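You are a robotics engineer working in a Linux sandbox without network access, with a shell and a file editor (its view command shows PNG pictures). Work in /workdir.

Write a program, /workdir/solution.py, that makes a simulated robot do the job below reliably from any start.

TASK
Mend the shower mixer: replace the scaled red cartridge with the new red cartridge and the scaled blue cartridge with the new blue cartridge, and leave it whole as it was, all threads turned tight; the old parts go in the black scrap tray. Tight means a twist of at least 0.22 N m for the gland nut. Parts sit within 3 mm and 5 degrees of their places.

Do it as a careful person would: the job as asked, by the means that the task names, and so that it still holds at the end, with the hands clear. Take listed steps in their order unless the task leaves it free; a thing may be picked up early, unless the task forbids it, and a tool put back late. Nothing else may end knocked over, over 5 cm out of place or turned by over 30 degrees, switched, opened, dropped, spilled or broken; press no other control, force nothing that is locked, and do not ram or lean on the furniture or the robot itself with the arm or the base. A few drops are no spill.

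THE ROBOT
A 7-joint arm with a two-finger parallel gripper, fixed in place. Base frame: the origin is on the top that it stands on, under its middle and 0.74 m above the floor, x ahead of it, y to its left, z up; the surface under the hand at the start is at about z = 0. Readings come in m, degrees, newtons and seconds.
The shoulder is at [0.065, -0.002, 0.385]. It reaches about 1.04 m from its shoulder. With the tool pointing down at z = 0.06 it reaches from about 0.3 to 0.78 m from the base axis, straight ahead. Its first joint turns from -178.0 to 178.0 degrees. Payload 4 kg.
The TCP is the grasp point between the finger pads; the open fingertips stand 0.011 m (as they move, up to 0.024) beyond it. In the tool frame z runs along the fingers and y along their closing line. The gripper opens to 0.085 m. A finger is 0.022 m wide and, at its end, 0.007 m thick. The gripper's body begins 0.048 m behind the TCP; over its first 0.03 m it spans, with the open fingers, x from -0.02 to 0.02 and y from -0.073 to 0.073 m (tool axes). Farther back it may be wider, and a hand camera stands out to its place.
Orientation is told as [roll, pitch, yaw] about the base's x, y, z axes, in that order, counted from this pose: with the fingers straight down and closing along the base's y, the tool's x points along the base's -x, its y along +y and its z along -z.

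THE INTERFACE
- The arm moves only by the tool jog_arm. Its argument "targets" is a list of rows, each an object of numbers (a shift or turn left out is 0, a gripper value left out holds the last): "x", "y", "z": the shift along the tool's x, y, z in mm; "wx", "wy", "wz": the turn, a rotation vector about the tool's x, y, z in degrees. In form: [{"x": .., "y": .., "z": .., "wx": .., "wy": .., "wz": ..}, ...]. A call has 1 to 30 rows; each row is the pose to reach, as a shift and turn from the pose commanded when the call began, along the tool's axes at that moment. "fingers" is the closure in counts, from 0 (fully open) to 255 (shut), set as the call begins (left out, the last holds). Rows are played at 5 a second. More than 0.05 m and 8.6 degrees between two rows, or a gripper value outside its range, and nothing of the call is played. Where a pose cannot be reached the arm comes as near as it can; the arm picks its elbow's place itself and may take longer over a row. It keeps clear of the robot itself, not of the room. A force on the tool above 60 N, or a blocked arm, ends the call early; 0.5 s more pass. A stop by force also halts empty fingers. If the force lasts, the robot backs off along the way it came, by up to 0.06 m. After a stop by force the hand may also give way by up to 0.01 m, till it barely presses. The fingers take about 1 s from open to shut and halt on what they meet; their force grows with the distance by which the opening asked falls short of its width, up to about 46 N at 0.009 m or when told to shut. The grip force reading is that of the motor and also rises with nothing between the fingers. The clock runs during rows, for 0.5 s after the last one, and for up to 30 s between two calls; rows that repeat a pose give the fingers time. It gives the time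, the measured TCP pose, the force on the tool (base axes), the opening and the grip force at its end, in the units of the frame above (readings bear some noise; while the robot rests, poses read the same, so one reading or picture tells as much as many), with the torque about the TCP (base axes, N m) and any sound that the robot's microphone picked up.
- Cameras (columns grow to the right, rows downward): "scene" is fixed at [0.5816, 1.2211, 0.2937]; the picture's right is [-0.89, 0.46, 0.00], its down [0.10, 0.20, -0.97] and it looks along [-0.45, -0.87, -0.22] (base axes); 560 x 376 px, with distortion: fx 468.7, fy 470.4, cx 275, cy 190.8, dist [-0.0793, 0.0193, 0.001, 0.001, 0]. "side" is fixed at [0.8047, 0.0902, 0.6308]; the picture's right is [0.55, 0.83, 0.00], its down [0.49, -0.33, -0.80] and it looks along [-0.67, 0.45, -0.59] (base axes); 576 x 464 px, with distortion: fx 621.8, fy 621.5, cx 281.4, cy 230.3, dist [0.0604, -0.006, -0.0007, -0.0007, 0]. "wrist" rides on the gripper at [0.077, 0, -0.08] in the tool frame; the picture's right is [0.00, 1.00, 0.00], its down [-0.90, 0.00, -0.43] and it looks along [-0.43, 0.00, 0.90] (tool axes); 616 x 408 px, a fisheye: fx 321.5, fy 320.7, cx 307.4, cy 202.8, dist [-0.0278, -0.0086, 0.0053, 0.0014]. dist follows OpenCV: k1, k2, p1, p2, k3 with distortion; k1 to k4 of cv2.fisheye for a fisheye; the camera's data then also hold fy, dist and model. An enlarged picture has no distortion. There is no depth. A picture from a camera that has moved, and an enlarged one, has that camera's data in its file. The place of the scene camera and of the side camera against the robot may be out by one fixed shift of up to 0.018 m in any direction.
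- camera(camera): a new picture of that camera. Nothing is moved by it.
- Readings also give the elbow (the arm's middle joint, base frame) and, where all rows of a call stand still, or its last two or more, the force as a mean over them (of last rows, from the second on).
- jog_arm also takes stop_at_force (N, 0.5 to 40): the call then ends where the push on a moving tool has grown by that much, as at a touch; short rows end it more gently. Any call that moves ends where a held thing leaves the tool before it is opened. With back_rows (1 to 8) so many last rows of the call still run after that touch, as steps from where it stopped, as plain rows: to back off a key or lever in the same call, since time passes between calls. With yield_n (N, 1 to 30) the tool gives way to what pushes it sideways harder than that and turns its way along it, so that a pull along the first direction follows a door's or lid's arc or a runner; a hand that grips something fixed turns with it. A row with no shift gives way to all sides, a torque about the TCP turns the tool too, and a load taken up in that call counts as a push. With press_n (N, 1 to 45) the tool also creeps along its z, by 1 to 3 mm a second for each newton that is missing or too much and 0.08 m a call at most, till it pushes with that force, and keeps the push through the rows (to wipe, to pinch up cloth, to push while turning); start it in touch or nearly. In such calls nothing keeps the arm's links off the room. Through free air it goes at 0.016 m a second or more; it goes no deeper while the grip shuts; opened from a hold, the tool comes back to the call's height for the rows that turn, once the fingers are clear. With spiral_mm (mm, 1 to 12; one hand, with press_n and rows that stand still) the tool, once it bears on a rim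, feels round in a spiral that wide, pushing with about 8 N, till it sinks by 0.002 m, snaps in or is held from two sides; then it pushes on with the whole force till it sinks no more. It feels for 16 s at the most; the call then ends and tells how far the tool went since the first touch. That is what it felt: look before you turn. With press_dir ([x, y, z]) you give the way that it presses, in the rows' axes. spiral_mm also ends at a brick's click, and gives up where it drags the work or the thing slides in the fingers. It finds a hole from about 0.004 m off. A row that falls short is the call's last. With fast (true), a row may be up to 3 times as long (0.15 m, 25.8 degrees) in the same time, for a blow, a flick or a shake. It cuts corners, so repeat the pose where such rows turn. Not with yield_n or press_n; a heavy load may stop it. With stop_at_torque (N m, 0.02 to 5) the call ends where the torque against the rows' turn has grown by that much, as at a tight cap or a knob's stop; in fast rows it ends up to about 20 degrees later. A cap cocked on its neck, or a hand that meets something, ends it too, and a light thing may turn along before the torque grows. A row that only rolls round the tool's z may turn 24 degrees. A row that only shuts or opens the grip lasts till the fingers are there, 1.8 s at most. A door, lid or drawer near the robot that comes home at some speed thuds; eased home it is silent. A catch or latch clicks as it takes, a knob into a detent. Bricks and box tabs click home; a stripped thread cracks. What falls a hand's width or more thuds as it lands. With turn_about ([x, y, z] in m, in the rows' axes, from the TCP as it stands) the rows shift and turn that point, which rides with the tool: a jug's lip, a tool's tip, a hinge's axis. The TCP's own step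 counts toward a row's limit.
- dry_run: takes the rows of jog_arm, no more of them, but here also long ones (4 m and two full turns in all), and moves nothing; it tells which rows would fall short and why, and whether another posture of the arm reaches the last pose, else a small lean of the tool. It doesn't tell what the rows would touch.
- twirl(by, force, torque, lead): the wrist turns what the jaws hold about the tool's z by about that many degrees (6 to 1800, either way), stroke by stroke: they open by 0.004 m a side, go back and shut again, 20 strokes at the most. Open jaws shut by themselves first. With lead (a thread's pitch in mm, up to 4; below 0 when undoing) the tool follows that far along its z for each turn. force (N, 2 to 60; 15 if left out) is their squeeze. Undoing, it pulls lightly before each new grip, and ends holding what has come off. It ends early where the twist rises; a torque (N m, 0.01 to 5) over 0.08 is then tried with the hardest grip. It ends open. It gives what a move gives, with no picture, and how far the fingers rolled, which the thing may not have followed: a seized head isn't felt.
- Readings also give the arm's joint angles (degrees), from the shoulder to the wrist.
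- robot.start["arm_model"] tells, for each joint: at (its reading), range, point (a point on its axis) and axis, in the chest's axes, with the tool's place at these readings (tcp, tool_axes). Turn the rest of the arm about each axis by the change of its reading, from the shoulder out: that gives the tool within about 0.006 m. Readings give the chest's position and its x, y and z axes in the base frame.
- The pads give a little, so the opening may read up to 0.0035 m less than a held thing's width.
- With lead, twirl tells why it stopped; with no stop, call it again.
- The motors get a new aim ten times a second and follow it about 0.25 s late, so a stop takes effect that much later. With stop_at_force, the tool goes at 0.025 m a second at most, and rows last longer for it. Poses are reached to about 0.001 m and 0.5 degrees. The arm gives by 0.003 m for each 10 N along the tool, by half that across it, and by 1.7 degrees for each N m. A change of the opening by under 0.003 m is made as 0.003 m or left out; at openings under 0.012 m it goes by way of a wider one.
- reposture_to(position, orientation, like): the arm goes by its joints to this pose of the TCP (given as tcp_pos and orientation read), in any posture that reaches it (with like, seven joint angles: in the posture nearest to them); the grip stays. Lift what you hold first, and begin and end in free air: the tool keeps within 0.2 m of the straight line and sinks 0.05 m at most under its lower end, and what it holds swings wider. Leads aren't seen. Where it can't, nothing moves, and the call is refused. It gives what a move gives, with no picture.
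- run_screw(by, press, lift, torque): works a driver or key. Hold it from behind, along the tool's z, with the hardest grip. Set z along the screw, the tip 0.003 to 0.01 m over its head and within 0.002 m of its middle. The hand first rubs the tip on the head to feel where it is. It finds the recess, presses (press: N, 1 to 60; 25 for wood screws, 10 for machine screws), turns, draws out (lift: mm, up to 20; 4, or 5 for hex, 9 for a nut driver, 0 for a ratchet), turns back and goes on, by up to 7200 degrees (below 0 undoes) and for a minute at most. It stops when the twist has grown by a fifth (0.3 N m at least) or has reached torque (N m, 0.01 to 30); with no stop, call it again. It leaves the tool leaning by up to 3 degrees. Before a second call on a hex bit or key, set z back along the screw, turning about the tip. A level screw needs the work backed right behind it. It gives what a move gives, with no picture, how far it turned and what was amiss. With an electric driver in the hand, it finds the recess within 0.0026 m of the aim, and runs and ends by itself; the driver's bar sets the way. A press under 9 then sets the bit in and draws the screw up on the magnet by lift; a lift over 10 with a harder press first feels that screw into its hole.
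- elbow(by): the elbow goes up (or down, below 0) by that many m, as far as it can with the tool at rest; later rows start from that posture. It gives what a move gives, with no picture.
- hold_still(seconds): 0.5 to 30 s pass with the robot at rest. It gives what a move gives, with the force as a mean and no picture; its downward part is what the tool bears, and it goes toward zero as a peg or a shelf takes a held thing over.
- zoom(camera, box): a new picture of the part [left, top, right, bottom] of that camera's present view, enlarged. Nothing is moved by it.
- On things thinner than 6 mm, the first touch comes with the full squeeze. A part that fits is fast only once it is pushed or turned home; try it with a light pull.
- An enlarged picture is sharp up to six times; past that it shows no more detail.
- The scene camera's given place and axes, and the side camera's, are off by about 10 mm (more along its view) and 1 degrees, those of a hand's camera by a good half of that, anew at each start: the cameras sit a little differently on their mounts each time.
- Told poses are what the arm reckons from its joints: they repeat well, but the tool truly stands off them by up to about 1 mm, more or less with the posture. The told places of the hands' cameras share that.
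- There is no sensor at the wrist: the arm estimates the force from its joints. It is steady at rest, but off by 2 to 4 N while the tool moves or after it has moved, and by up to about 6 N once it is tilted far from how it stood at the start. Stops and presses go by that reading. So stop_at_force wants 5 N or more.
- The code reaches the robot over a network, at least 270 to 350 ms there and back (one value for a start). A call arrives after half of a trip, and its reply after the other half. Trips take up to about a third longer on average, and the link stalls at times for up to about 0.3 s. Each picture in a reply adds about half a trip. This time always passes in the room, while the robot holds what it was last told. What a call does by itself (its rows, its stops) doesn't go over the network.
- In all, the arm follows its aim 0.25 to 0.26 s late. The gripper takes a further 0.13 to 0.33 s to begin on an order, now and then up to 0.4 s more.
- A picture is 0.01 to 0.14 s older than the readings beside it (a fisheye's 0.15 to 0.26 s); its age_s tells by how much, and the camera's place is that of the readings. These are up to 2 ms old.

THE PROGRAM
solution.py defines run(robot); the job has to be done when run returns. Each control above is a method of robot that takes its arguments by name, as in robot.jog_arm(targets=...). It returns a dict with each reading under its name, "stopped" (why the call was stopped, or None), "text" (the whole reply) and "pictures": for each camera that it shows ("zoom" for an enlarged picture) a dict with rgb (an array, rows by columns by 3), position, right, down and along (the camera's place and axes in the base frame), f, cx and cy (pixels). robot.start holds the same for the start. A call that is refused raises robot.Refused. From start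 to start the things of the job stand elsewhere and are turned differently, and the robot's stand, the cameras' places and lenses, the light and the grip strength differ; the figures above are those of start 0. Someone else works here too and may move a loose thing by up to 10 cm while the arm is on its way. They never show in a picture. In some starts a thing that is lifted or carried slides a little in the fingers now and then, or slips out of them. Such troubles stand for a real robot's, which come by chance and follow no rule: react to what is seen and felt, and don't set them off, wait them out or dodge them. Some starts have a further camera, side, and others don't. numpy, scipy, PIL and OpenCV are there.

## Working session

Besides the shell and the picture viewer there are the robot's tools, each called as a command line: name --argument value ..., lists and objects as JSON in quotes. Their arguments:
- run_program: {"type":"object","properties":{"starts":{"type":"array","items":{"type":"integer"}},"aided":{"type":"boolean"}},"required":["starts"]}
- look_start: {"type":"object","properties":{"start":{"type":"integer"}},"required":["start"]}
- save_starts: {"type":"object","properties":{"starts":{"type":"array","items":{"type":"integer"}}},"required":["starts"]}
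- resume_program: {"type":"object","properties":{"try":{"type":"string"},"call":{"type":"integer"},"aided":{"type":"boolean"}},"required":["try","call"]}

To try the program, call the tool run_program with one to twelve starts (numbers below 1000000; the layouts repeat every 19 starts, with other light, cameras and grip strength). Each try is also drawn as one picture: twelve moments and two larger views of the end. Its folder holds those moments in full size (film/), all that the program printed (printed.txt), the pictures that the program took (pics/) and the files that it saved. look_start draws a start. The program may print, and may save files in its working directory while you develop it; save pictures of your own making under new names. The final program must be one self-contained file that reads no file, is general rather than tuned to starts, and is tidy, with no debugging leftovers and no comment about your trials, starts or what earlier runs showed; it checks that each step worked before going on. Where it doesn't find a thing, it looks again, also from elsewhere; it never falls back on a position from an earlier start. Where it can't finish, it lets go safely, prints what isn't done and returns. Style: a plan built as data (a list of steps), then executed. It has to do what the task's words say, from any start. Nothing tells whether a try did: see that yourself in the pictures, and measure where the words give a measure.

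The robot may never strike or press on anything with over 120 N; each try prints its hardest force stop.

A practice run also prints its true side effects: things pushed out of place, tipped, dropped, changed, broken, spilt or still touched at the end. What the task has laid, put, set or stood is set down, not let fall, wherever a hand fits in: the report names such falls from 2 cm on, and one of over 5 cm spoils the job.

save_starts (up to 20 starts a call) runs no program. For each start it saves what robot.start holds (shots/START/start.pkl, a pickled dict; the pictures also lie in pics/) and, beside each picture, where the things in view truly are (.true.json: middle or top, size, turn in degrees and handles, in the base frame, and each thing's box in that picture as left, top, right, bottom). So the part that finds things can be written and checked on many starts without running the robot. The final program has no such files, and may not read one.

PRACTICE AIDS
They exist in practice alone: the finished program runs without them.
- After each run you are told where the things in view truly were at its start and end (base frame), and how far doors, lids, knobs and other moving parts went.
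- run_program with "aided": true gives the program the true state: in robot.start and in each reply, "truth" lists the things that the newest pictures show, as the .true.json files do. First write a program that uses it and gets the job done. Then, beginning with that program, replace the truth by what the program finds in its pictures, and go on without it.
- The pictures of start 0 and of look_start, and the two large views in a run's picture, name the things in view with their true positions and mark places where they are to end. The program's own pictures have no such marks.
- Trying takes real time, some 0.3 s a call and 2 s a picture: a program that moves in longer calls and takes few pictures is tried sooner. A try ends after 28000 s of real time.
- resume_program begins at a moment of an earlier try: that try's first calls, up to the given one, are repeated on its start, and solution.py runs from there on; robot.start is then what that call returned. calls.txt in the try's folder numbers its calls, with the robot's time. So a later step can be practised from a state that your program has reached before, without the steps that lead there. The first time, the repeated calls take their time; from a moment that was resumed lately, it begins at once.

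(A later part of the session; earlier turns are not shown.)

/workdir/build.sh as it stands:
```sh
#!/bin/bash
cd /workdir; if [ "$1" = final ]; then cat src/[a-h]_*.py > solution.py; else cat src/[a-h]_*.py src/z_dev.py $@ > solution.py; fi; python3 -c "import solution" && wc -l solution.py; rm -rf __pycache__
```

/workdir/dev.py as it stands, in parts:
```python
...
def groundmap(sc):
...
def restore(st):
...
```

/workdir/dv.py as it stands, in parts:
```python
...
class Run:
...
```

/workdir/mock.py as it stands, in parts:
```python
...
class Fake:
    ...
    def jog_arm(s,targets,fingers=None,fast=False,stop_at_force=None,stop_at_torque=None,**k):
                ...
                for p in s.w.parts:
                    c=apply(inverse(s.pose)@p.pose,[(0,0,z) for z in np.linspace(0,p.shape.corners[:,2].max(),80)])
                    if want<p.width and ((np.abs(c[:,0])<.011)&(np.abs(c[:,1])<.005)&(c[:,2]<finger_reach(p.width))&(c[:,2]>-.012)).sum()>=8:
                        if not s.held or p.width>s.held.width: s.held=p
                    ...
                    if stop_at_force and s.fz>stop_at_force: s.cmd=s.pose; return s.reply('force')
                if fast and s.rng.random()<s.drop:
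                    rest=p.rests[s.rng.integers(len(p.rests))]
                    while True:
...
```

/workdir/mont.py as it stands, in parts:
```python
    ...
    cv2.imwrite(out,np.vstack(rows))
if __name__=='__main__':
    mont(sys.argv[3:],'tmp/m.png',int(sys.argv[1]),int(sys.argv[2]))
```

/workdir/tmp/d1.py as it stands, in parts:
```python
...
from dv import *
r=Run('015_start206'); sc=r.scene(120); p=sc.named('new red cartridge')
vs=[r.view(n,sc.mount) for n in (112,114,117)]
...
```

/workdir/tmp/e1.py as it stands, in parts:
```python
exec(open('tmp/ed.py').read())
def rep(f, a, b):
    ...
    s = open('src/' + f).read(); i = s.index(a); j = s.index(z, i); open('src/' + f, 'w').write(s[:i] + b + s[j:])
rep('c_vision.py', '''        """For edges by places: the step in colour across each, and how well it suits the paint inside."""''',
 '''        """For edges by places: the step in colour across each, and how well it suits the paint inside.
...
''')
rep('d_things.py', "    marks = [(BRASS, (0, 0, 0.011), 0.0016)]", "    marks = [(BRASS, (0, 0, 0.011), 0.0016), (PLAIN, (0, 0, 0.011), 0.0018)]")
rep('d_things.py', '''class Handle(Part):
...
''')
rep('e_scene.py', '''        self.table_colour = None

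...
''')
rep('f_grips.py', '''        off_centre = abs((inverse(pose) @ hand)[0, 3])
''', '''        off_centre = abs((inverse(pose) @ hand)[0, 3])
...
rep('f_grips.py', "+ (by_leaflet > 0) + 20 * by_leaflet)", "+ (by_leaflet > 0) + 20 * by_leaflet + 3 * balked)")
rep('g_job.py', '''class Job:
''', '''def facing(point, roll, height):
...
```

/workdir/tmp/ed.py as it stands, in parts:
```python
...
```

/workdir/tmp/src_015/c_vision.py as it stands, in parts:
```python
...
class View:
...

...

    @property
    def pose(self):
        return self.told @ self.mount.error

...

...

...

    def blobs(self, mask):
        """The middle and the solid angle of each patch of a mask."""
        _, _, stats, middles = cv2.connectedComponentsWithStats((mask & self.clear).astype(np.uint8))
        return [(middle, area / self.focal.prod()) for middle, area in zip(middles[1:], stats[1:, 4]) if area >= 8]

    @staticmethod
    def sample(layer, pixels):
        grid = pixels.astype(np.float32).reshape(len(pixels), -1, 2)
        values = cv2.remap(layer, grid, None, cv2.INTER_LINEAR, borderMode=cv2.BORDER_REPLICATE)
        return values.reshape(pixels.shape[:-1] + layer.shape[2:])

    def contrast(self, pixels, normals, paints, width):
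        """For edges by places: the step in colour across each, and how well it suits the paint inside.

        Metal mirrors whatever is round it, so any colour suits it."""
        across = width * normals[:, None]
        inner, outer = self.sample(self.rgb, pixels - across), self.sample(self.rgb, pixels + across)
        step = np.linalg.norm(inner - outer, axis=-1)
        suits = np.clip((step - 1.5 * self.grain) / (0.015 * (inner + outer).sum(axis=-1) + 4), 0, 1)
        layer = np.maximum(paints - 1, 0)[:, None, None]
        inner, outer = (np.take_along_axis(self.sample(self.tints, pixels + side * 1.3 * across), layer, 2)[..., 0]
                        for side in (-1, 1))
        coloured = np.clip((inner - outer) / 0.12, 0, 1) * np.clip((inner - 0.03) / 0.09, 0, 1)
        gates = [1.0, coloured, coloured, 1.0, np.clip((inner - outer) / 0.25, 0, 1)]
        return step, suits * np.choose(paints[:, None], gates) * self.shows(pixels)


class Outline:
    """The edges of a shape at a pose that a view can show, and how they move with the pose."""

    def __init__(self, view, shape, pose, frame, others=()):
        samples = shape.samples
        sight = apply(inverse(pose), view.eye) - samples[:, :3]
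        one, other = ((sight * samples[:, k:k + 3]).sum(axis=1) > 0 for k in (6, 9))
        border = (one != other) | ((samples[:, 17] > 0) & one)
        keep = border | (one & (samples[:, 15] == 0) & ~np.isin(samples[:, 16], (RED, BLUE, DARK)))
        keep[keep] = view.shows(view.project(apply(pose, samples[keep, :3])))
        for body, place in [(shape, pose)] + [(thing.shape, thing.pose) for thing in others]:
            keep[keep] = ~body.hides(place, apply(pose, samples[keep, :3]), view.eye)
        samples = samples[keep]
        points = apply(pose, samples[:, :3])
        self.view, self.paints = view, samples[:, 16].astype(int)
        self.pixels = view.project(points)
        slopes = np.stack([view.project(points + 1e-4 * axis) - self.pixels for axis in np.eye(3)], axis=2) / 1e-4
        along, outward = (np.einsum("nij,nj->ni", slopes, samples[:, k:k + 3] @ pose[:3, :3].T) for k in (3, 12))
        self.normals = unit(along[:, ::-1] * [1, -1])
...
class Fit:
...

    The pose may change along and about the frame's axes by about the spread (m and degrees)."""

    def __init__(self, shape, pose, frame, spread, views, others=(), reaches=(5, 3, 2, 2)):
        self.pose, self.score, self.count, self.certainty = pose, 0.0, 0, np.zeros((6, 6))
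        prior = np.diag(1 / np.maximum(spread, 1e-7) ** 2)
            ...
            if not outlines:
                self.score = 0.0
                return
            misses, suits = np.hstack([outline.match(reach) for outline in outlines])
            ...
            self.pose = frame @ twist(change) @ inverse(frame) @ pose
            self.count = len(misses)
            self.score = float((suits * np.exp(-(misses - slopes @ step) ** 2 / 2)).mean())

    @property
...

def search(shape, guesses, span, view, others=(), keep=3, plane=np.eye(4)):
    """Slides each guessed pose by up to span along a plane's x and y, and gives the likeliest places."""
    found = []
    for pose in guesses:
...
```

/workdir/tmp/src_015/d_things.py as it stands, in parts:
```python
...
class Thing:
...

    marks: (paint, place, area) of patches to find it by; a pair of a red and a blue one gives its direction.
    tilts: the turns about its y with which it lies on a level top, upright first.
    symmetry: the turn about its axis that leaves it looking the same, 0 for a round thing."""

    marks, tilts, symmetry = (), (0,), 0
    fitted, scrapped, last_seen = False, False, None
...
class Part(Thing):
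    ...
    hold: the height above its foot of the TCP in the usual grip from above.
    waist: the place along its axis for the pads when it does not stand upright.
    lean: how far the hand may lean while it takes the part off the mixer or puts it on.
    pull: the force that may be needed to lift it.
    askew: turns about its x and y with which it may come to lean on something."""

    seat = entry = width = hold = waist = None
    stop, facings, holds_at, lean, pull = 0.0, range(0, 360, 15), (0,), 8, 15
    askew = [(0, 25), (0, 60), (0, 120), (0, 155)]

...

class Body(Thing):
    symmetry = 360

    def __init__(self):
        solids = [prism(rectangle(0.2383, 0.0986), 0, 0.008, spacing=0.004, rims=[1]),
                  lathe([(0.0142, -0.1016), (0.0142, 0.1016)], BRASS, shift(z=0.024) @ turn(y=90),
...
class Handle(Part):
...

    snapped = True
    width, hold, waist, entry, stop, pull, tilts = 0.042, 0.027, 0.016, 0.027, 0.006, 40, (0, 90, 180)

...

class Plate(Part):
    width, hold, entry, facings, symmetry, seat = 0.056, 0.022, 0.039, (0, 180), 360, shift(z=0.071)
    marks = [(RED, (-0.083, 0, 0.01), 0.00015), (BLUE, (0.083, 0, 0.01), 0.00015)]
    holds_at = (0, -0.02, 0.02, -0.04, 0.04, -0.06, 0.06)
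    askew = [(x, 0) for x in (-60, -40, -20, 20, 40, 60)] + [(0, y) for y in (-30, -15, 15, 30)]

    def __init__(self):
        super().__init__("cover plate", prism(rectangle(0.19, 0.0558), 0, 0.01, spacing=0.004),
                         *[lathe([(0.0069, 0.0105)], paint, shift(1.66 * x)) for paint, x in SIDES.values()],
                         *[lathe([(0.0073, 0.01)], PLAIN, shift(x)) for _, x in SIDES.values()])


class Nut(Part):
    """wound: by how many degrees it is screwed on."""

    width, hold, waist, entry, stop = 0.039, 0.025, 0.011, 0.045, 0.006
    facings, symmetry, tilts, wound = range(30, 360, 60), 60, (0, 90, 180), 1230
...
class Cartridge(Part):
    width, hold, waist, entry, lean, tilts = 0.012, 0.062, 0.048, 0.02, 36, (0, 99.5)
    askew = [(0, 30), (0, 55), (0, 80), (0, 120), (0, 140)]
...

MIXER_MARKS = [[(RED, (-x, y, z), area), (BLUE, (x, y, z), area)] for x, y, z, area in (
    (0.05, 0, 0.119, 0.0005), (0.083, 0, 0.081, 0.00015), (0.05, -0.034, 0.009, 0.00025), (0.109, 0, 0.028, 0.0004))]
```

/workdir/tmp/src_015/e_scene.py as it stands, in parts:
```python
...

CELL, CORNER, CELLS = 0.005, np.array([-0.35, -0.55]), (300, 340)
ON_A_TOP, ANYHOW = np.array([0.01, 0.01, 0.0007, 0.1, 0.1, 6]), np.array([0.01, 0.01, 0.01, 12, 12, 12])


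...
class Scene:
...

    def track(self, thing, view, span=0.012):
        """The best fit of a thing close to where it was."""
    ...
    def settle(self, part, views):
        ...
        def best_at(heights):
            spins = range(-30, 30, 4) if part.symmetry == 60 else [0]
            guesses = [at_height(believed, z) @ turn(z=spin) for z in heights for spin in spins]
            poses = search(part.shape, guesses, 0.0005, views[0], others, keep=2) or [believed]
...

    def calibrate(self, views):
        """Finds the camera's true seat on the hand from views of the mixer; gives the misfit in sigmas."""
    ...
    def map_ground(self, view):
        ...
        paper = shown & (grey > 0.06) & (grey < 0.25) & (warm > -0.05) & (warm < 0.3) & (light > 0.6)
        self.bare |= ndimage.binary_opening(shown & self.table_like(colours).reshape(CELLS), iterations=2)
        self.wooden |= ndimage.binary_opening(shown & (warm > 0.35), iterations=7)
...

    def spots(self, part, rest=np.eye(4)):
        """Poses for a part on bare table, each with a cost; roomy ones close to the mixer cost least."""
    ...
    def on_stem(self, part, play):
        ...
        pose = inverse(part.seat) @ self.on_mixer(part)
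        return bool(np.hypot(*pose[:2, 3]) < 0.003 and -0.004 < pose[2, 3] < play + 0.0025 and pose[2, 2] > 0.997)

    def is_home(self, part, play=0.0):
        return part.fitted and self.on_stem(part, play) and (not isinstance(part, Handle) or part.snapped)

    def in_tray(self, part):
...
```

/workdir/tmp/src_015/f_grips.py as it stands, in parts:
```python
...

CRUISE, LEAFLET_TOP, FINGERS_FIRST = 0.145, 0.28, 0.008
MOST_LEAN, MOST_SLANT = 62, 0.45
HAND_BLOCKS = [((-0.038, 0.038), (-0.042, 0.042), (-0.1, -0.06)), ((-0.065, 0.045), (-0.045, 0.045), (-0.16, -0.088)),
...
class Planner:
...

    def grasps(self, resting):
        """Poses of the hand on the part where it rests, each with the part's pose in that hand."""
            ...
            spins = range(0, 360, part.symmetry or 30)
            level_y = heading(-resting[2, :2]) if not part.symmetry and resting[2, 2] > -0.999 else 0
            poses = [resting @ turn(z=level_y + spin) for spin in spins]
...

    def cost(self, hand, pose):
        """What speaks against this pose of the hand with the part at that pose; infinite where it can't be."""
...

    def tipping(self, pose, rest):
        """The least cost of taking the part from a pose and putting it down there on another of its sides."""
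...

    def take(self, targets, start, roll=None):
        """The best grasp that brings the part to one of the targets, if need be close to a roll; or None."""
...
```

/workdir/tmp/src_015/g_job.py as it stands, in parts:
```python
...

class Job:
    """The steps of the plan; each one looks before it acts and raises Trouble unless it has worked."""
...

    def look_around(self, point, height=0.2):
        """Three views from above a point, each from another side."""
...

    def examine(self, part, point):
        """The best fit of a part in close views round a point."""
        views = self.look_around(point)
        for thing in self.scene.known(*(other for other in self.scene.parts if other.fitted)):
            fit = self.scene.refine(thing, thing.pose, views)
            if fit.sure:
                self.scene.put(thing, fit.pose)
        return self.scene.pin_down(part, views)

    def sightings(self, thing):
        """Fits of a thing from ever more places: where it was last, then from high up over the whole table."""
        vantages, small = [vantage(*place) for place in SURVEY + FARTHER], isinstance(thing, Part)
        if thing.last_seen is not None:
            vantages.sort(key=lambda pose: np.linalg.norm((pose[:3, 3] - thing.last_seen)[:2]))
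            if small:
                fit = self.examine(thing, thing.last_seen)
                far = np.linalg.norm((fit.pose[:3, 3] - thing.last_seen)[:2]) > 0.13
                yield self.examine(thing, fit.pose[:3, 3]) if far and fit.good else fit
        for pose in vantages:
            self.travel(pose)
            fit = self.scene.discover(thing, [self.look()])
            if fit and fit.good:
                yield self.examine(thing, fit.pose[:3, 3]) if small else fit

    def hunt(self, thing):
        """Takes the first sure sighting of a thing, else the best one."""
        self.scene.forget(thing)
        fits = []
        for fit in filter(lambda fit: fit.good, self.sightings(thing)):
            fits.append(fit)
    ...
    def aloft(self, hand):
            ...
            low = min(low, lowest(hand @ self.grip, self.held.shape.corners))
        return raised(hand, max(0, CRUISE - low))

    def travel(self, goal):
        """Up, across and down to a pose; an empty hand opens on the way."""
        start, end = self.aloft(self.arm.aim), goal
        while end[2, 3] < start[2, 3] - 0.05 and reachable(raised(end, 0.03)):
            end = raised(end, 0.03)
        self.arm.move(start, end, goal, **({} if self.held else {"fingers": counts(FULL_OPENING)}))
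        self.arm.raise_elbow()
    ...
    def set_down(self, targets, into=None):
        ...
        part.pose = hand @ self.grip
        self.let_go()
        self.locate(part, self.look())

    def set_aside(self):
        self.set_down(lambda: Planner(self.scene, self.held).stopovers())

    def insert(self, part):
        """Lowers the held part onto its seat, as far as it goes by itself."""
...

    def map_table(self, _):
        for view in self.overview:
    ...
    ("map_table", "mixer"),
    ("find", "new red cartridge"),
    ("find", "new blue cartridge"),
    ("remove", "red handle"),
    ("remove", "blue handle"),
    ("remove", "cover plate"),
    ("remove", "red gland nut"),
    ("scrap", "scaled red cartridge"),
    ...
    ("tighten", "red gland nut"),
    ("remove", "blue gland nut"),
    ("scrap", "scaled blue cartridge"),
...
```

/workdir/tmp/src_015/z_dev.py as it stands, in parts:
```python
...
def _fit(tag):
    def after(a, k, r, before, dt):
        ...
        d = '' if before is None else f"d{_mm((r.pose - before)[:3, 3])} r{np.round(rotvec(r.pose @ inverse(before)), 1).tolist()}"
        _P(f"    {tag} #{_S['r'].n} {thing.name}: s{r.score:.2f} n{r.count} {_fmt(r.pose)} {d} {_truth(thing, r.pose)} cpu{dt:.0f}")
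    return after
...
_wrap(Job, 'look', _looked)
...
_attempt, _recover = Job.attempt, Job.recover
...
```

View /workdir/tmp/m.png

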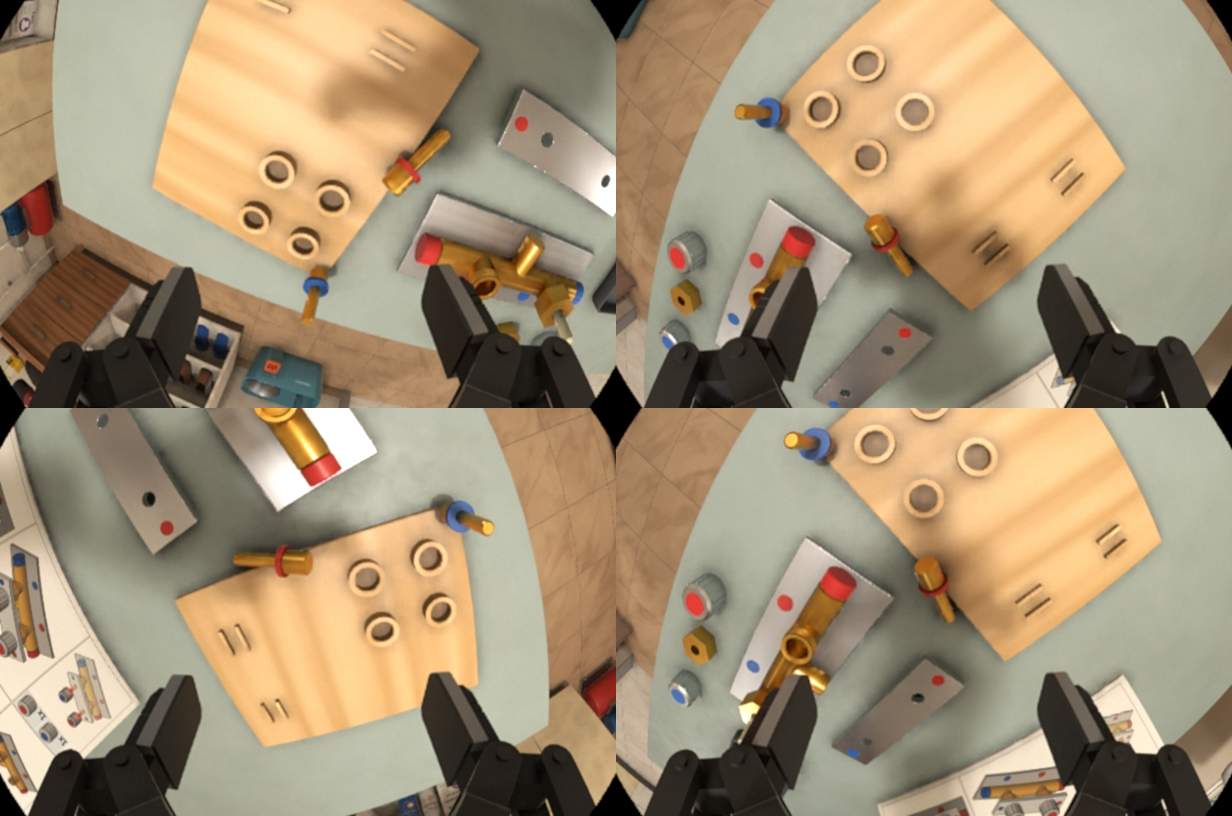

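View /workdir/tmp/g.png

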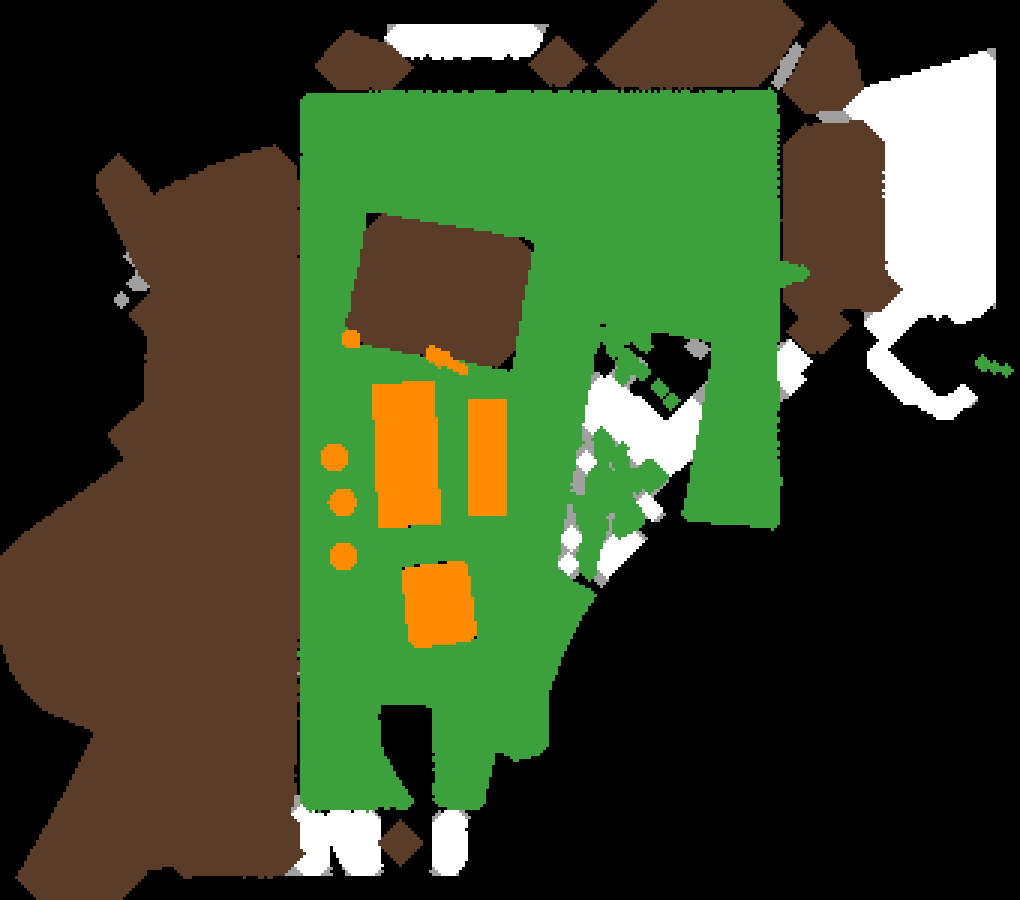

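```bash
cd /workdir; cat > tmp/e2.py <<'E'
exec(open('tmp/ed.py').read())
C,D,E,F,G=('src/'+n for n in ('c_vision.py','d_things.py','e_scene.py','f_grips.py','g_job.py'))
# ---- vision
cut(C,'    def blobs(self, mask):','    @staticmethod\n    def sample','''    def blobs(self, mask):
        """The pixels of each patch of a mask."""
        _, labels, stats, _ = cv2.connectedComponentsWithStats((mask & self.clear).astype(np.uint8))
        return [np.argwhere(labels == label)[:, ::-1] for label in np.flatnonzero(stats[:, 4] >= 8) if label]

''')
sub(C,'''    The pose may change along and about the frame's axes by about the spread (m and degrees)."""''',
'''    The pose may change along and about the frame's axes by about the spread (m and degrees).
    score is the share of the edges that are found; weight grows with each view that bears the pose out."""''')
sub(C,"self.pose, self.score, self.count, self.certainty = pose, 0.0, 0, np.zeros((6, 6))","self.pose, self.score, self.weight, self.count, self.certainty = pose, 0.0, 0.0, 0, np.zeros((6, 6))")
sub(C,'''                self.score = 0.0
                return''','''                return''')
sub(C,'''            self.count = len(misses)
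            self.score = float((suits * np.exp(-(misses - slopes @ step) ** 2 / 2)).mean())
''','''        found = suits * np.exp(-(misses - slopes @ step) ** 2 / 2)
        shares = np.split(found, np.cumsum([len(outline) for outline in outlines[:-1]], dtype=int))
        self.score, self.count = float(found.mean()), len(found)
        self.weight = sum(max(share.mean() - 0.3, -0.1) * min(1, len(share) / 100) ** 0.5 for share in shares)
''')
cut(C,'''
    @property
    def weight(self):''','\n\ndef search','')
# ---- things
sub(D,'''    marks: (paint, place, area) of patches to find it by; a pair of a red and a blue one gives its direction.
''','''    marks: (paint, place, area) of patches to find it by.
    pairs: the same for a blue patch that has a red twin at -x, which gives the thing's direction.
''')
sub(D,"    marks, tilts, symmetry = (), (0,), 0","    marks, pairs, tilts, symmetry = (), (), (0,), 0")
sub(D,"    waist: the place along its axis for the pads","    waists: the places along its axis for the pads")
sub(D,"seat = entry = width = hold = waist = None","seat = entry = width = hold = waists = None")
sub(D,'''class Body(Thing):
    symmetry = 360
''','''class Body(Thing):
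    symmetry = 360
    pairs = [((0.05, 0, 0.119), 0.0005), ((0.083, 0, 0.081), 0.00015), ((0.05, -0.034, 0.009), 0.00025),
             ((0.109, 0, 0.028), 0.0004)]
''')
sub(D,"pairs: the same for a blue patch that has a red twin at -x, which gives the thing's direction.","pairs: (place, area) of blue patches with a red twin at -x, which give the thing's direction.")
cut(D,'\n\nMIXER_MARKS',None,'\n\n')
sub(D,"width, hold, waist, entry, stop, pull, tilts = 0.042, 0.027, 0.016, 0.027, 0.006, 40, (0, 90, 180)","width, hold, waists, entry, stop, pull, tilts = 0.042, 0.027, (0.016, 0.026), 0.027, 0.006, 40, (0, 90, 180)")
cut(D,'class Plate(Part):','class Nut(Part):','''class Plate(Part):
    length, width, hold, waists, entry, seat = 0.19, 0.056, 0.022, (0.005,), 0.039, shift(z=0.071)
    facings, holds_at, symmetry, tilts = (0, 180), (0, -0.02, 0.02, -0.04, 0.04, -0.06, 0.06), 360, (0, 90, 180)
    marks, pairs = [(PLAIN, (0, 0, 0.005), 0.01)], [((0.083, 0, 0.01), 0.00015)]
    askew = ([(sense * x, 0) for x in range(20, 180, 20) for sense in (-1, 1)]
             + [(0, y) for y in (-30, -15, 15, 30, 150, 165)])

    def __init__(self):
        super().__init__("cover plate", prism(rectangle(self.length, 0.0558), 0, 0.01, spacing=0.004),
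                         *[lathe([(0.0069, 0.0105)], paint, shift(1.66 * x)) for paint, x in SIDES.values()],
                         *[lathe([(0.0073, 0)], PLAIN, shift(x) @ face)
                           for _, x in SIDES.values() for face in (shift(z=0.01), turn(x=180))])


''')
sub(D,"width, hold, waist, entry, stop = 0.039, 0.025, 0.011, 0.045, 0.006","width, hold, waists, entry, stop = 0.039, 0.025, (0.011,), 0.045, 0.006")
sub(D,"width, hold, waist, entry, lean, tilts = 0.012, 0.062, 0.048, 0.02, 36, (0, 99.5)","width, hold, waists, entry, lean, tilts = 0.012, 0.062, (0.04, 0.048, 0.06), 0.02, 36, (0, 99.5)")
# ---- scene
cut(E,'    def track(self','    @staticmethod\n    def in_hand','''    @staticmethod
    def either_way(thing, pose, fit_near):
        """The fit near a pose; for the plate, the one with its ends swapped if the colours say so."""
        fit = fit_near(pose)
        if isinstance(thing, Plate):
            swapped = fit_near(pose @ turn(z=180))
            if swapped.score > 1.08 * fit.score:
                return swapped
        return fit

    def track(self, thing, view):
        """The best fit of a thing close to where it was."""
        def fit_near(pose):
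            turns = (0, -3, 3) if thing.symmetry or not thing.upright else (0,)
            guesses = [shift(*thing.place) @ turn(z=by) @ shift(*-thing.place) @ pose for by in turns]
            poses = search(self.shape_of(thing), guesses, 0.012, view, self.in_front(thing), keep=2)
            return max((self.refine(thing, guess, [view]) for guess in poses + [pose]), key=lambda fit: fit.score)

        return self.either_way(thing, self.levelled(thing, thing.pose), fit_near)

    def settle(self, part, views):
        """The best fit of a part on its stem or in its bore, at whatever height it has come to rest."""
        seat, others = self.mixer.pose @ part.seat, self.in_front(part)
        spread = np.array([0.0007, 0.0007, 0.0004, 0.1, 0.1, 2 * bool(part.symmetry)])

        def best_at(believed, heights):
            spins = range(-30, 30, 4) if part.symmetry == 60 else [0]
            guesses = [at_height(believed, z) @ turn(z=spin) for z in heights for spin in spins]
            poses = search(part.shape, guesses, 0.0005, views[0], others, keep=2) or [believed]
            return max((Fit(part.shape, pose, pose, spread, views, others, (3, 2, 2)) for pose in poses),
                       key=lambda fit: fit.score)

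        def fit_near(pose):
            same = best_at(pose, [pose[2, 3]])
            other = best_at(pose, seat[2, 3] + np.arange(0, part.entry + 0.001, 0.003))
            return other if other.score > 1.2 * same.score else same

        return self.either_way(part, seat if part.pose is None else part.pose, fit_near)

''')
cut(E,'    @staticmethod\n    def levelled','    def calibrate','''    @staticmethod
    def levelled(thing, pose, within=2.0):
        """The pose in which the thing rests on a level top, if there is one within so many degrees of this."""
        spins = range(0, 360, thing.symmetry) if thing.symmetry else (0, heading(-pose[2, :2]))
        options = itertools.product([pose @ turn(z=spin) for spin in spins], thing.rests)
        spun, rest = min(options, key=lambda pair: round(angle(pair[0][2, :3], pair[1][2, :3]), 3))
        if angle(spun[2, :3], rest[2, :3]) > within:
            return pose
        z = pose[2, 3] - rest[2, 3]
        top = min((0, TRAY_FLOOR, BOARD_TOP), key=lambda top: abs(top - z))
        return standing(pose[0, 3], pose[1, 3], top if z < 0.0095 else z, heading(spun[:3, 1]) - 90) @ rest

    def strange(self, view):
        """The pixels that show neither the table nor the board where one of them is known to be."""
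        rgb = cv2.GaussianBlur(view.rgb, (0, 0), 1)
        cells = cell_of(view.ground(np.dstack(np.indices(view.clear.shape)[::-1]), 0))
        table = ndimage.binary_fill_holes(self.bare) & ~ndimage.binary_dilation(self.wooden | self.tall, iterations=2)
        board = ndimage.binary_erosion(self.wooden, iterations=2)
        return table[cells] & ~self.table_like(rgb) | board[cells] & (self.against_table(rgb)[1] < 0.25)

    def patches(self, thing, view, paint):
        """The patches of a paint in a view that no other known thing accounts for."""
        if paint == PLAIN:
            mask = ndimage.binary_fill_holes(self.strange(view) & view.clear)
        elif paint == DARK:
            grey, _, light = self.against_table(cv2.GaussianBlur(view.rgb, (0, 0), 1.5))
            mask = (light < 0.25) | ((light < 0.8) & (grey > 0.07))
            return view.blobs(ndimage.binary_opening(ndimage.binary_fill_holes(mask & view.clear), iterations=3))
        else:
            mask = view.tints[..., paint - 1] > {RED: 0.18, BLUE: 0.12, BRASS: 0.5}[paint]
        others = self.in_front(thing) if paint != PLAIN else self.known(thing)
        taken = view.cover(apply(other.pose, piece.corners) for other in others for piece in other.shape.pieces
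                           if paint in (PLAIN, piece.paint))
        mask &= ~ndimage.binary_dilation(taken, iterations=2)
        return view.blobs(mask if paint in (RED, BLUE) else ndimage.binary_opening(mask, iterations=2))

    def guesses(self, thing, view, rests):
        """Groups of poses that the patches in a view suggest."""
        paints = [paint for paint, _, _ in thing.marks] + [RED, BLUE] * bool(thing.pairs)
        patches = {paint: self.patches(thing, view, paint) for paint in paints}

        def sightings(paint, point, area):
            for pixels in patches[paint]:
                place = view.ground(pixels.mean(axis=0), point[2])
                size = len(pixels) / view.focal.prod() * np.sum((place - view.eye) ** 2)
                if 0.2 < size / area < 2.5 and 0.2 < radius(place) < 1.0:
                    yield place, pixels

        for rest, ((x, y, z), area) in itertools.product(rests, thing.pairs):
            ends = apply(rest, [(-x, y, z), (x, y, z)])
            for (red, _), (blue, _) in itertools.product(sightings(RED, ends[0], area), sightings(BLUE, ends[1], area)):
                if rest[2, 2] > 0.1 and abs(np.linalg.norm(blue - red) / (2 * x) - 1) < 0.12:
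                    yield [standing(*(red + blue)[:2] / 2, 0, heading(blue - red) + by)
                           @ shift(*-ends.mean(axis=0)[:2]) @ rest for by in (0, -2, 2)]
        for rest, (paint, point, area) in itertools.product(rests, thing.marks):
            point = apply(rest, point)
            for place, pixels in sightings(paint, point, area):
                yaws = range(0, 360, 10) if abs(rest[2, 2]) < 0.99 else range(0, max(thing.symmetry, 1), 6)
                slides = [0]
                if isinstance(thing, Plate) and abs(rest[2, 0]) < 0.9:
                    box = cv2.boxPoints(cv2.minAreaRect(view.ground(pixels, point[2])[:, :2].astype(np.float32)))
                    side = max(box[1] - box[0], box[2] - box[1], key=np.linalg.norm)
                    place, yaws = box.mean(axis=0), (heading(side), heading(-side))
                    slides = np.array([-0.5, 0, 0.5]) * (thing.length - np.linalg.norm(side))
                yield [standing(*place[:2], 0, yaw) @ shift(slide - point[0], -point[1]) @ rest
                       for yaw in yaws for slide in slides]

    def candidates(self, thing, views, rests):
        """Fits in single views from every guess, the likeliest first and only a few for any one place."""
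        shape, others = self.shape_of(thing), self.in_front(thing)
        span = 0.015 if isinstance(thing, (Tray, Plate)) else 0.007
        fits = [self.refine(thing, pose, [view]) for view in views for guesses in self.guesses(thing, view, rests)
                for pose in search(shape, guesses, span, view, others, keep=1)]
        chosen = []
        for fit in sorted(fits, key=lambda fit: -fit.weight):
            if fit.score > 0.25 and sum(distance(fit.pose, other.pose) < 0.05 for other in chosen) < 10:
                chosen.append(fit)
        return chosen[:40]

    def discover(self, thing, views, together=True):
        """The best fit of a thing that rests on the table or the board anywhere in the views, or None."""
        tops = (0, BOARD_TOP) if isinstance(thing, Part) else (0,)
        fits = self.candidates(thing, views, [raised(rest, top) for rest in thing.rests for top in tops])
        if together and len(views) > 1:
            fits = [self.refine(thing, fit.pose, views) for fit in fits]
        return max(fits, key=lambda fit: fit.weight, default=None)

    def pin_down(self, part, views):
        """The best fit in several views of a part that may have fallen, onto the mixer or against something."""
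        tops = (0, BOARD_TOP) + part.ledges
        rests = [raised(rest, top) for rest in part.rests for top in tops] + [part.tipped(*by) for by in part.askew]
        found = self.candidates(part, views, rests)
        free = sorted((self.refine(part, fit.pose, views, ANYHOW, reaches=(7, 5, 4, 3, 2, 2)) for fit in found),
                      key=lambda fit: -fit.weight)
        flat = [self.refine(part, self.levelled(part, fit.pose, 20), views) for fit in free[:4] + found[:4]]
        ranked = ([(fit.weight, fit) for fit in free] + [(fit.weight * 1.12, fit) for fit in flat]
                  + [(fit.weight * 1.25, fit) for fit in [self.settle(part, views)]])
        return max(ranked, key=lambda pair: pair[0])[1]

''')
sub(D,'''    askew: turns about its x and y with which it may come to lean on something."""''','''    askew, ledges: the turns about its x and y with which, and the heights at which, it may lie after a fall."""''')
sub(D,"    askew = [(0, 25), (0, 60), (0, 120), (0, 155)]","    askew, ledges = [(0, 25), (0, 60), (0, 120), (0, 155)], ()")
sub(D,"    snapped = True\n","    snapped, ledges = True, (0.081,)\n")
sub(D,"    marks, pairs = [(PLAIN, (0, 0, 0.005), 0.01)], [((0.083, 0, 0.01), 0.00015)]","    marks, pairs, ledges = [(PLAIN, (0, 0, 0.005), 0.01)], [((0.083, 0, 0.01), 0.00015)], (0.04, 0.071, 0.11)")
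sub(E,'''        return bool(np.hypot(*pose[:2, 3]) < 0.003 and -0.004 < pose[2, 3] < play + 0.0025 and pose[2, 2] > 0.997)''',
'''        straight = pose[2, 2] > 0.997 and (pose[0, 0] > 0.997 or not isinstance(part, Plate))
        return bool(straight and np.hypot(*pose[:2, 3]) < 0.003 and -0.004 < pose[2, 3] < play + 0.0025)''')
sub(E,'''    def is_home(self, part, play=0.0):
        return''','''    def is_home(self, part, play=0.0):
        play += 0.002 * isinstance(part, Cartridge)
        return''')
sub(E,"self.bare |= ndimage.binary_opening(shown & self.table_like(colours).reshape(CELLS), iterations=2)","self.bare |= ndimage.binary_opening(shown & self.table_like(colours).reshape(CELLS), np.ones((9, 9)))")
sub(E,'''    def spots(self, part''','''    def ceiling(self, *but):
        """The height above which the way is free."""
        return max([CRUISE] + [apply(thing.pose, thing.shape.corners)[:, 2].max() + 0.02 for thing in self.known(*but)])

    def spots(self, part''')
sub(E,"CELL, CORNER, CELLS = 0.005, np.array([-0.35, -0.55]), (300, 340)\n","CELL, CORNER, CELLS = 0.005, np.array([-0.35, -0.55]), (300, 340)\nCRUISE, LEAFLET_TOP = 0.145, 0.28\n")
# ---- grips
sub(F,'''CRUISE, LEAFLET_TOP, FINGERS_FIRST = 0.145, 0.28, 0.008
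MOST_LEAN, MOST_SLANT = 62, 0.45''','''MOST_LEAN, MOST_SLANT, LEAST_BITE, FINGERS_FIRST = 62, 0.45, 0.003, 0.008''')
cut(F,'    def grasps(self','    def cost(self','''    def bite(self, grip):
        """How deep the part's flanks lie between the pads; 0 where another piece of it would meet the hand."""
        x, y, z = apply(grip, self.part.shape.samples[:, :3]).T
        tip, half = finger_reach(self.part.width), self.part.width / 2
        inside = (np.abs(x) < 0.012) & (z < tip)
        if (inside & (np.abs(y) > half + 0.001) | (np.abs(x) < 0.04) & (z < -0.04)).any():
            return 0.0
        return tip - z[inside & (np.abs(y) > 0.99 * half)].min(initial=tip)

    def grasps(self, resting):
        """Poses of the hand on the part where it rests, each with the part's pose in that hand and a price."""
        part = self.part
        if resting[2, 2] > 0.8:
            poses = [resting]
            local = [hand_pose((x, 0, part.hold), yaw, lean)
                     for x in part.holds_at for yaw in part.facings for lean in range(-30, 31, 10)]
        else:
            level_y = heading(-resting[2, :2]) if not part.symmetry and resting[2, 2] > -0.999 else 0
            poses = [resting @ turn(z=level_y + spin) for spin in range(0, 360, part.symmetry or 22)]
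            local = [hand_pose((x, 0, z), yaw, lean) @ shift(z=-0.01)
                     for x in part.holds_at for z in part.waists for yaw in (0, 180) for lean in range(-180, 180, 5)]
        foot = lowest(resting, part.shape.corners)
        tips = [(x, 0, finger_reach(part.width)) for x in (-0.012, 0.012)]
        fingers = self.cloud[self.cloud[:, 2] > 0]
        for pose, grasp in itertools.product(poses, local):
            hand = pose @ grasp
            if abs(hand[2, 1]) < MOST_SLANT and hand[2, 2] < -np.cos(np.radians(MOST_LEAN)):
                hand = raised(hand, max(0, foot + 0.0022 - lowest(hand, tips)))
                rise = max(0, self.sunk(apply(hand, fingers)) + 0.0001)
                hand = raised(hand, rise)
                grip = inverse(hand) @ pose
                bite = self.bite(grip)
                if bite > LEAST_BITE:
                    yield hand, grip, 100 * rise + 200 * max(0.007 - bite, 0)

''')
sub(F,"for spin in range(0, 360, part.symmetry or 22)]","for spin in spins]")
sub(F,"            level_y = heading(","            spins = range(0, 180, part.symmetry or 20)\n            level_y = heading(")
cut(F,'    def tipping(self','    @staticmethod\n    def detour','''    def tipping(self, pose, grips, rest):
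        """The least cost of taking the part from a pose and putting it down there on another of its sides."""
        ends = [(0, standing(*pose[:2, 3], 0, yaw) @ rest) for yaw in range(0, 360, 45)]
        hands = [(pose @ inverse(grip), grip) for grip in grips]
        return self.cheapest([(self.cost(hand, pose), hand, grip) for hand, grip in hands], ends)[0]

    def stopovers(self):
        """Spots for a part that needs a new grip: upright ones, else ones from which it can be tipped further up."""
        part, found = self.part, self.scene.spots(self.part)
        for before, rest in zip(part.rests, part.rests[1:]):
            if part.pose[2, 2] < rest[2, 2] + 0.7:
                grips = [grip for hand, grip, _ in self.grasps(rest)
                         if abs(hand[2, 1]) < 0.01 and angle(grip[2, :3], -before[2, :3]) < MOST_LEAN]
                found += [(price + self.tipping(pose, grips, before) + 10 * (1 - rest[2, 2]), pose)
                          for price, pose in self.scene.spots(part, rest)[:160:2]]
        return sorted(found, key=lambda pair: pair[0])

''')
cut(F,'    def take(self',None,'''    def cheapest(self, options, targets):
        """The least total cost, and its grasp, of priced grasps that bring the part to one of the targets."""
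        bound, best = np.inf, None
        for cost, hand, grip in sorted(options, key=lambda option: option[0]):
            if cost < bound:
                rest, end = self.place(grip, targets, hand, bound - cost) if targets is not None else (0, hand)
                if end is not None:
                    bound, best = cost + rest, (hand, grip)
        return bound, best

    def take(self, targets, start, roll=None):
        """The best grasp that brings the part to one of the targets, if need be close to a roll; or None."""
        options = []
        for hand, grip, price in self.grasps(self.part.pose):
            wish = self.detour(start, hand) if roll is None else 0.01 * abs(posture(hand)[2] - roll)
            options.append((self.cost(hand, hand @ grip) + price + wish, hand, grip))
        return self.cheapest(options, targets)[1]


''')
# ---- job
sub(G,"        views = self.look_around(point)\n","        views = self.look_around(point, 0.25 if isinstance(part, Plate) else 0.2)\n")
sub(G,"def look_around(self, point, height=0.2):","def look_around(self, point, height):")
cut(G,'    def examine(self','    def hunt(self','''    def examine(self, part, point):
        """The best fit of a part in close views round a point; where that lies aside, round its own place."""
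        for _ in range(2):
            views = self.look_around(point, 0.25 if isinstance(part, Plate) else 0.2)
            for thing in self.scene.known(*(other for other in self.scene.parts if other.fitted)):
                fit = self.scene.refine(thing, thing.pose, views)
                if fit.sure:
                    self.scene.put(thing, fit.pose)
            fit = self.scene.pin_down(part, views)
            if not fit.good or np.linalg.norm((fit.pose[:3, 3] - point)[:2]) < 0.13:
                return fit
            point = fit.pose[:3, 3]
        return None

    def sightings(self, thing):
        """Fits of a thing from ever more places: where it was last, then from high up over the whole table."""
        vantages, small = [vantage(*place) for place in SURVEY + FARTHER], isinstance(thing, Part)
        if thing.last_seen is not None:
            vantages.sort(key=lambda pose: np.linalg.norm((pose[:3, 3] - thing.last_seen)[:2]))
            if small:
                yield self.examine(thing, thing.last_seen)
        for pose in vantages:
            self.travel(pose)
            fit = self.scene.discover(thing, [self.look()])
            if fit and fit.good:
                yield self.examine(thing, fit.pose[:3, 3]) if small else fit

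''')
sub(G,"filter(lambda fit: fit.good, self.sightings(thing))","filter(lambda fit: fit and fit.good, self.sightings(thing))")
sub(G,"return raised(hand, max(0, CRUISE - low))","return raised(hand, max(0, self.scene.ceiling(self.held) - low))")
cut(G,'        start, end = self.aloft(self.arm.aim), goal','        self.arm.move(start, end','''        start = self.aloft(self.arm.aim)
        start, end = towards(start, goal[2, 3]), towards(goal, start[2, 3])
''')
sub(G,'''class Job:''','''def towards(pose, height):
    """The pose, raised to nearly that height as far as the arm reaches."""
    while pose[2, 3] < height - 0.05 and reachable(raised(pose, 0.03)):
        pose = raised(pose, 0.03)
    return pose


class Job:''')
sub(G,'''        self.let_go()
        self.locate(part, self.look())

    def set_aside''','''        self.let_go()
        view = self.look()
        if into:
            self.locate(into, view)
        self.locate(part, view)

    def set_aside''')
Z='src/z_dev.py'
cut(Z,"_wrap(Job, 'examine'","_wrap(Job, 'press_home'",'''_wrap(Job, 'examine', lambda a, k, r, b, dt: _P('  EXAMINED', a[1].name, *([f's{r.score:.2f} w{r.weight:.2f} n{r.count}', _fmt(r.pose)] if r else ['NONE']), [{k: v for k, v in t.items() if k in ('centre', 'tilt', 'yaw')} for t in _S['r'].truth if a[1].name.split()[-1] in t['name'] and (a[1].name.replace(' handle', ' topped')[:8] in t['name'] or 'nut' in t['name'])]))
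''')
sub(Z,"s{r.score:.2f} n{r.count} {_fmt(r.pose)} {d}","s{r.score:.2f} w{r.weight:.2f} n{r.count} {_fmt(r.pose)} {d}")
E
python3 tmp/e2.py && ./build.sh
cat > tmp/d2.py <<'E'
import sys; sys.path.insert(0,'.')
from dv import *
def case(name,part,ns):
    r=Run(name); sc=r.scene(ns[-1]); p=sc.named(part); sc.forget(p)
    vs=[r.view(n,sc.mount) for n in ns]; t0=time.time()
    f=sc.pin_down(p,vs); p.pose=f.pose; t1=time.time()
    mid=apply(f.pose,(0,0,p.shape.corners[:,2].max()/2)); key=part.replace(' handle',' topped').replace('red gland','gland').replace('blue gland','gland')
    T=[t for v in vs for t in v.truth if key in t['name']]; t=min(T,key=lambda t:np.linalg.norm(mid-t['centre'])) if T else None
    print(name,part,ns,f's{f.score:.2f} w{f.weight:.2f} n{f.count}',fmt(f.pose),'err',t and np.round((mid-t['centre'])*1000,1),t and t['tilt'],f'cpu{t1-t0:.0f}',flush=True)
    return r,sc,p,vs
if __name__=='__main__':
    for a in [('015_start197','cover plate',(269,272,275)),('015_start197','cover plate',(277,280,283)),('015_start206','new red cartridge',(112,114,117)),('015_start206','new red cartridge',(120,123,126)),('015_start206','new red cartridge',(145,148,151)),
          ('015_start198','blue gland nut',(233,236,239)),('015_start198','blue gland nut',(241,244,247)),('015_start198','red handle',(335,337,340)),('015_start204','cover plate',(272,275,278)),('015_start192','red gland nut',(128,130,133))]: case(*a)
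E
python3 tmp/d2.py
```

```text
1839 solution.py
015_start197 cover plate (269, 272, 275) s0.80 w1.44 n517 [233.7 491.3  14. ] yaw -12.0 tilt 177.0 err [-0.   0.3 -1. ] 176 cpu28
015_start197 cover plate (277, 280, 283) s0.77 w1.50 n601 [233.9 490.8  14.3] yaw -29.4 tilt 173.2 err [ 0.4 -0.5 -0.7] 176 cpu66
015_start206 new red cartridge (112, 114, 117) s0.75 w1.33 n439 [562.  432.9  30.4] yaw -119.0 tilt 110.8 err [-0.8  0.3  1. ] 110 cpu11
015_start206 new red cartridge (120, 123, 126) s0.69 w1.16 n433 [561.  433.3  29.1] yaw -117.3 tilt 110.5 err [-1.   0.2 -0.2] 110 cpu13
015_start206 new red cartridge (145, 148, 151) s0.72 w1.25 n433 [562.7 432.6  28.9] yaw -119.0 tilt 110.5 err [-0.1 -0.  -0.4] 110 cpu13
015_start198 blue gland nut (233, 236, 239) s0.80 w1.51 n459 [536.  392.7   0.1] yaw 18.4 tilt 0.0 err [-1.  -0.3  0.1] 0 cpu18
015_start198 blue gland nut (241, 244, 247) s0.89 w0.59 n126 [537.5 391.5  -0.1] yaw 17.3 tilt 0.0 err [ 0.5 -1.5 -0.1] 0 cpu4
015_start198 red handle (335, 337, 340) s0.71 w1.22 n430 [599.1 206.5  21.1] yaw -122.1 tilt 90.4 err [-0.5 -0.8 -0. ] 90 cpu22
015_start204 cover plate (272, 275, 278) s0.84 w1.61 n928 [334.5 446.7   0.2] yaw 75.1 tilt 0.0 err [ 0.5 -0.3  0.2] 0 cpu48
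015_start192 red gland nut (128, 130, 133) s0.81 w1.51 n503 [382.6 550.6   1. ] yaw 23.5 tilt 0.0 err [ 0.6 -0.4  1. ] 0 cpu14
```

```bash
cd /workdir; cat > tmp/d3.py <<'E'
import sys; sys.path.insert(0,'.')
from dv import *
ims=[]
for name in sorted(glob.glob('runs/015_*')):
    r=Run(name); ns=sorted(r.L)[:7]; st=[s for a,_,s in states(name) if a=='map_table'][0]; sc=restore(st)
    for n in ns: sc.map_ground(r.view(n,sc.mount))
    im=groundmap(sc)
    for t in [t for n in ns for t in r.view(n,sc.mount).truth if 'leaflet' in t['name']][:1]:
        i,j=cell_of(np.array(t['centre'])); cv2.circle(im,(int(CELLS[1]-j),int(CELLS[0]-i)),3,(0,0,255),-1)
    cv2.putText(im,name[-3:],(5,15),0,.5,(0,255,255)); ims.append(im)
cv2.imwrite('tmp/g.png',np.vstack([np.hstack(ims[i:i+4]) for i in range(0,12,4)]))
E
python3 tmp/d3.py &
python3 - <<'E'
exec(open('tmp/ed.py').read())
sub('mock.py',"""                    c=apply(inverse(s.pose)@p.pose,[(0,0,z) for z in np.linspace(0,p.shape.corners[:,2].max(),80)])""","""                    c=apply(inverse(s.pose)@p.pose,[(x,0,z) for x in p.holds_at for z in np.linspace(0,p.shape.corners[:,2].max(),80)])""")
sub('mock.py',"(c[:,2]>-.012)).sum()>=8","(c[:,2]>-.012)).sum()>=4")
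sub('mock.py',"rest=p.rests[s.rng.integers(len(p.rests))]","rest=p.rests[s.rng.integers(len(p.rests))] if not isinstance(p,Plate) else p.rests[2]")
sub('mock.py',"if fast and s.rng.random()<s.drop:","if fast and s.rng.random()<s.drop*(1+6*isinstance(p,Plate)*p.upright):")
sub('mock.py',"V=False\n","V=False\nScene.either_way=None\n")
E
timeout 560 python3 mock.py q 0.01 5 0 ; wait
```

```text
(no output)
```

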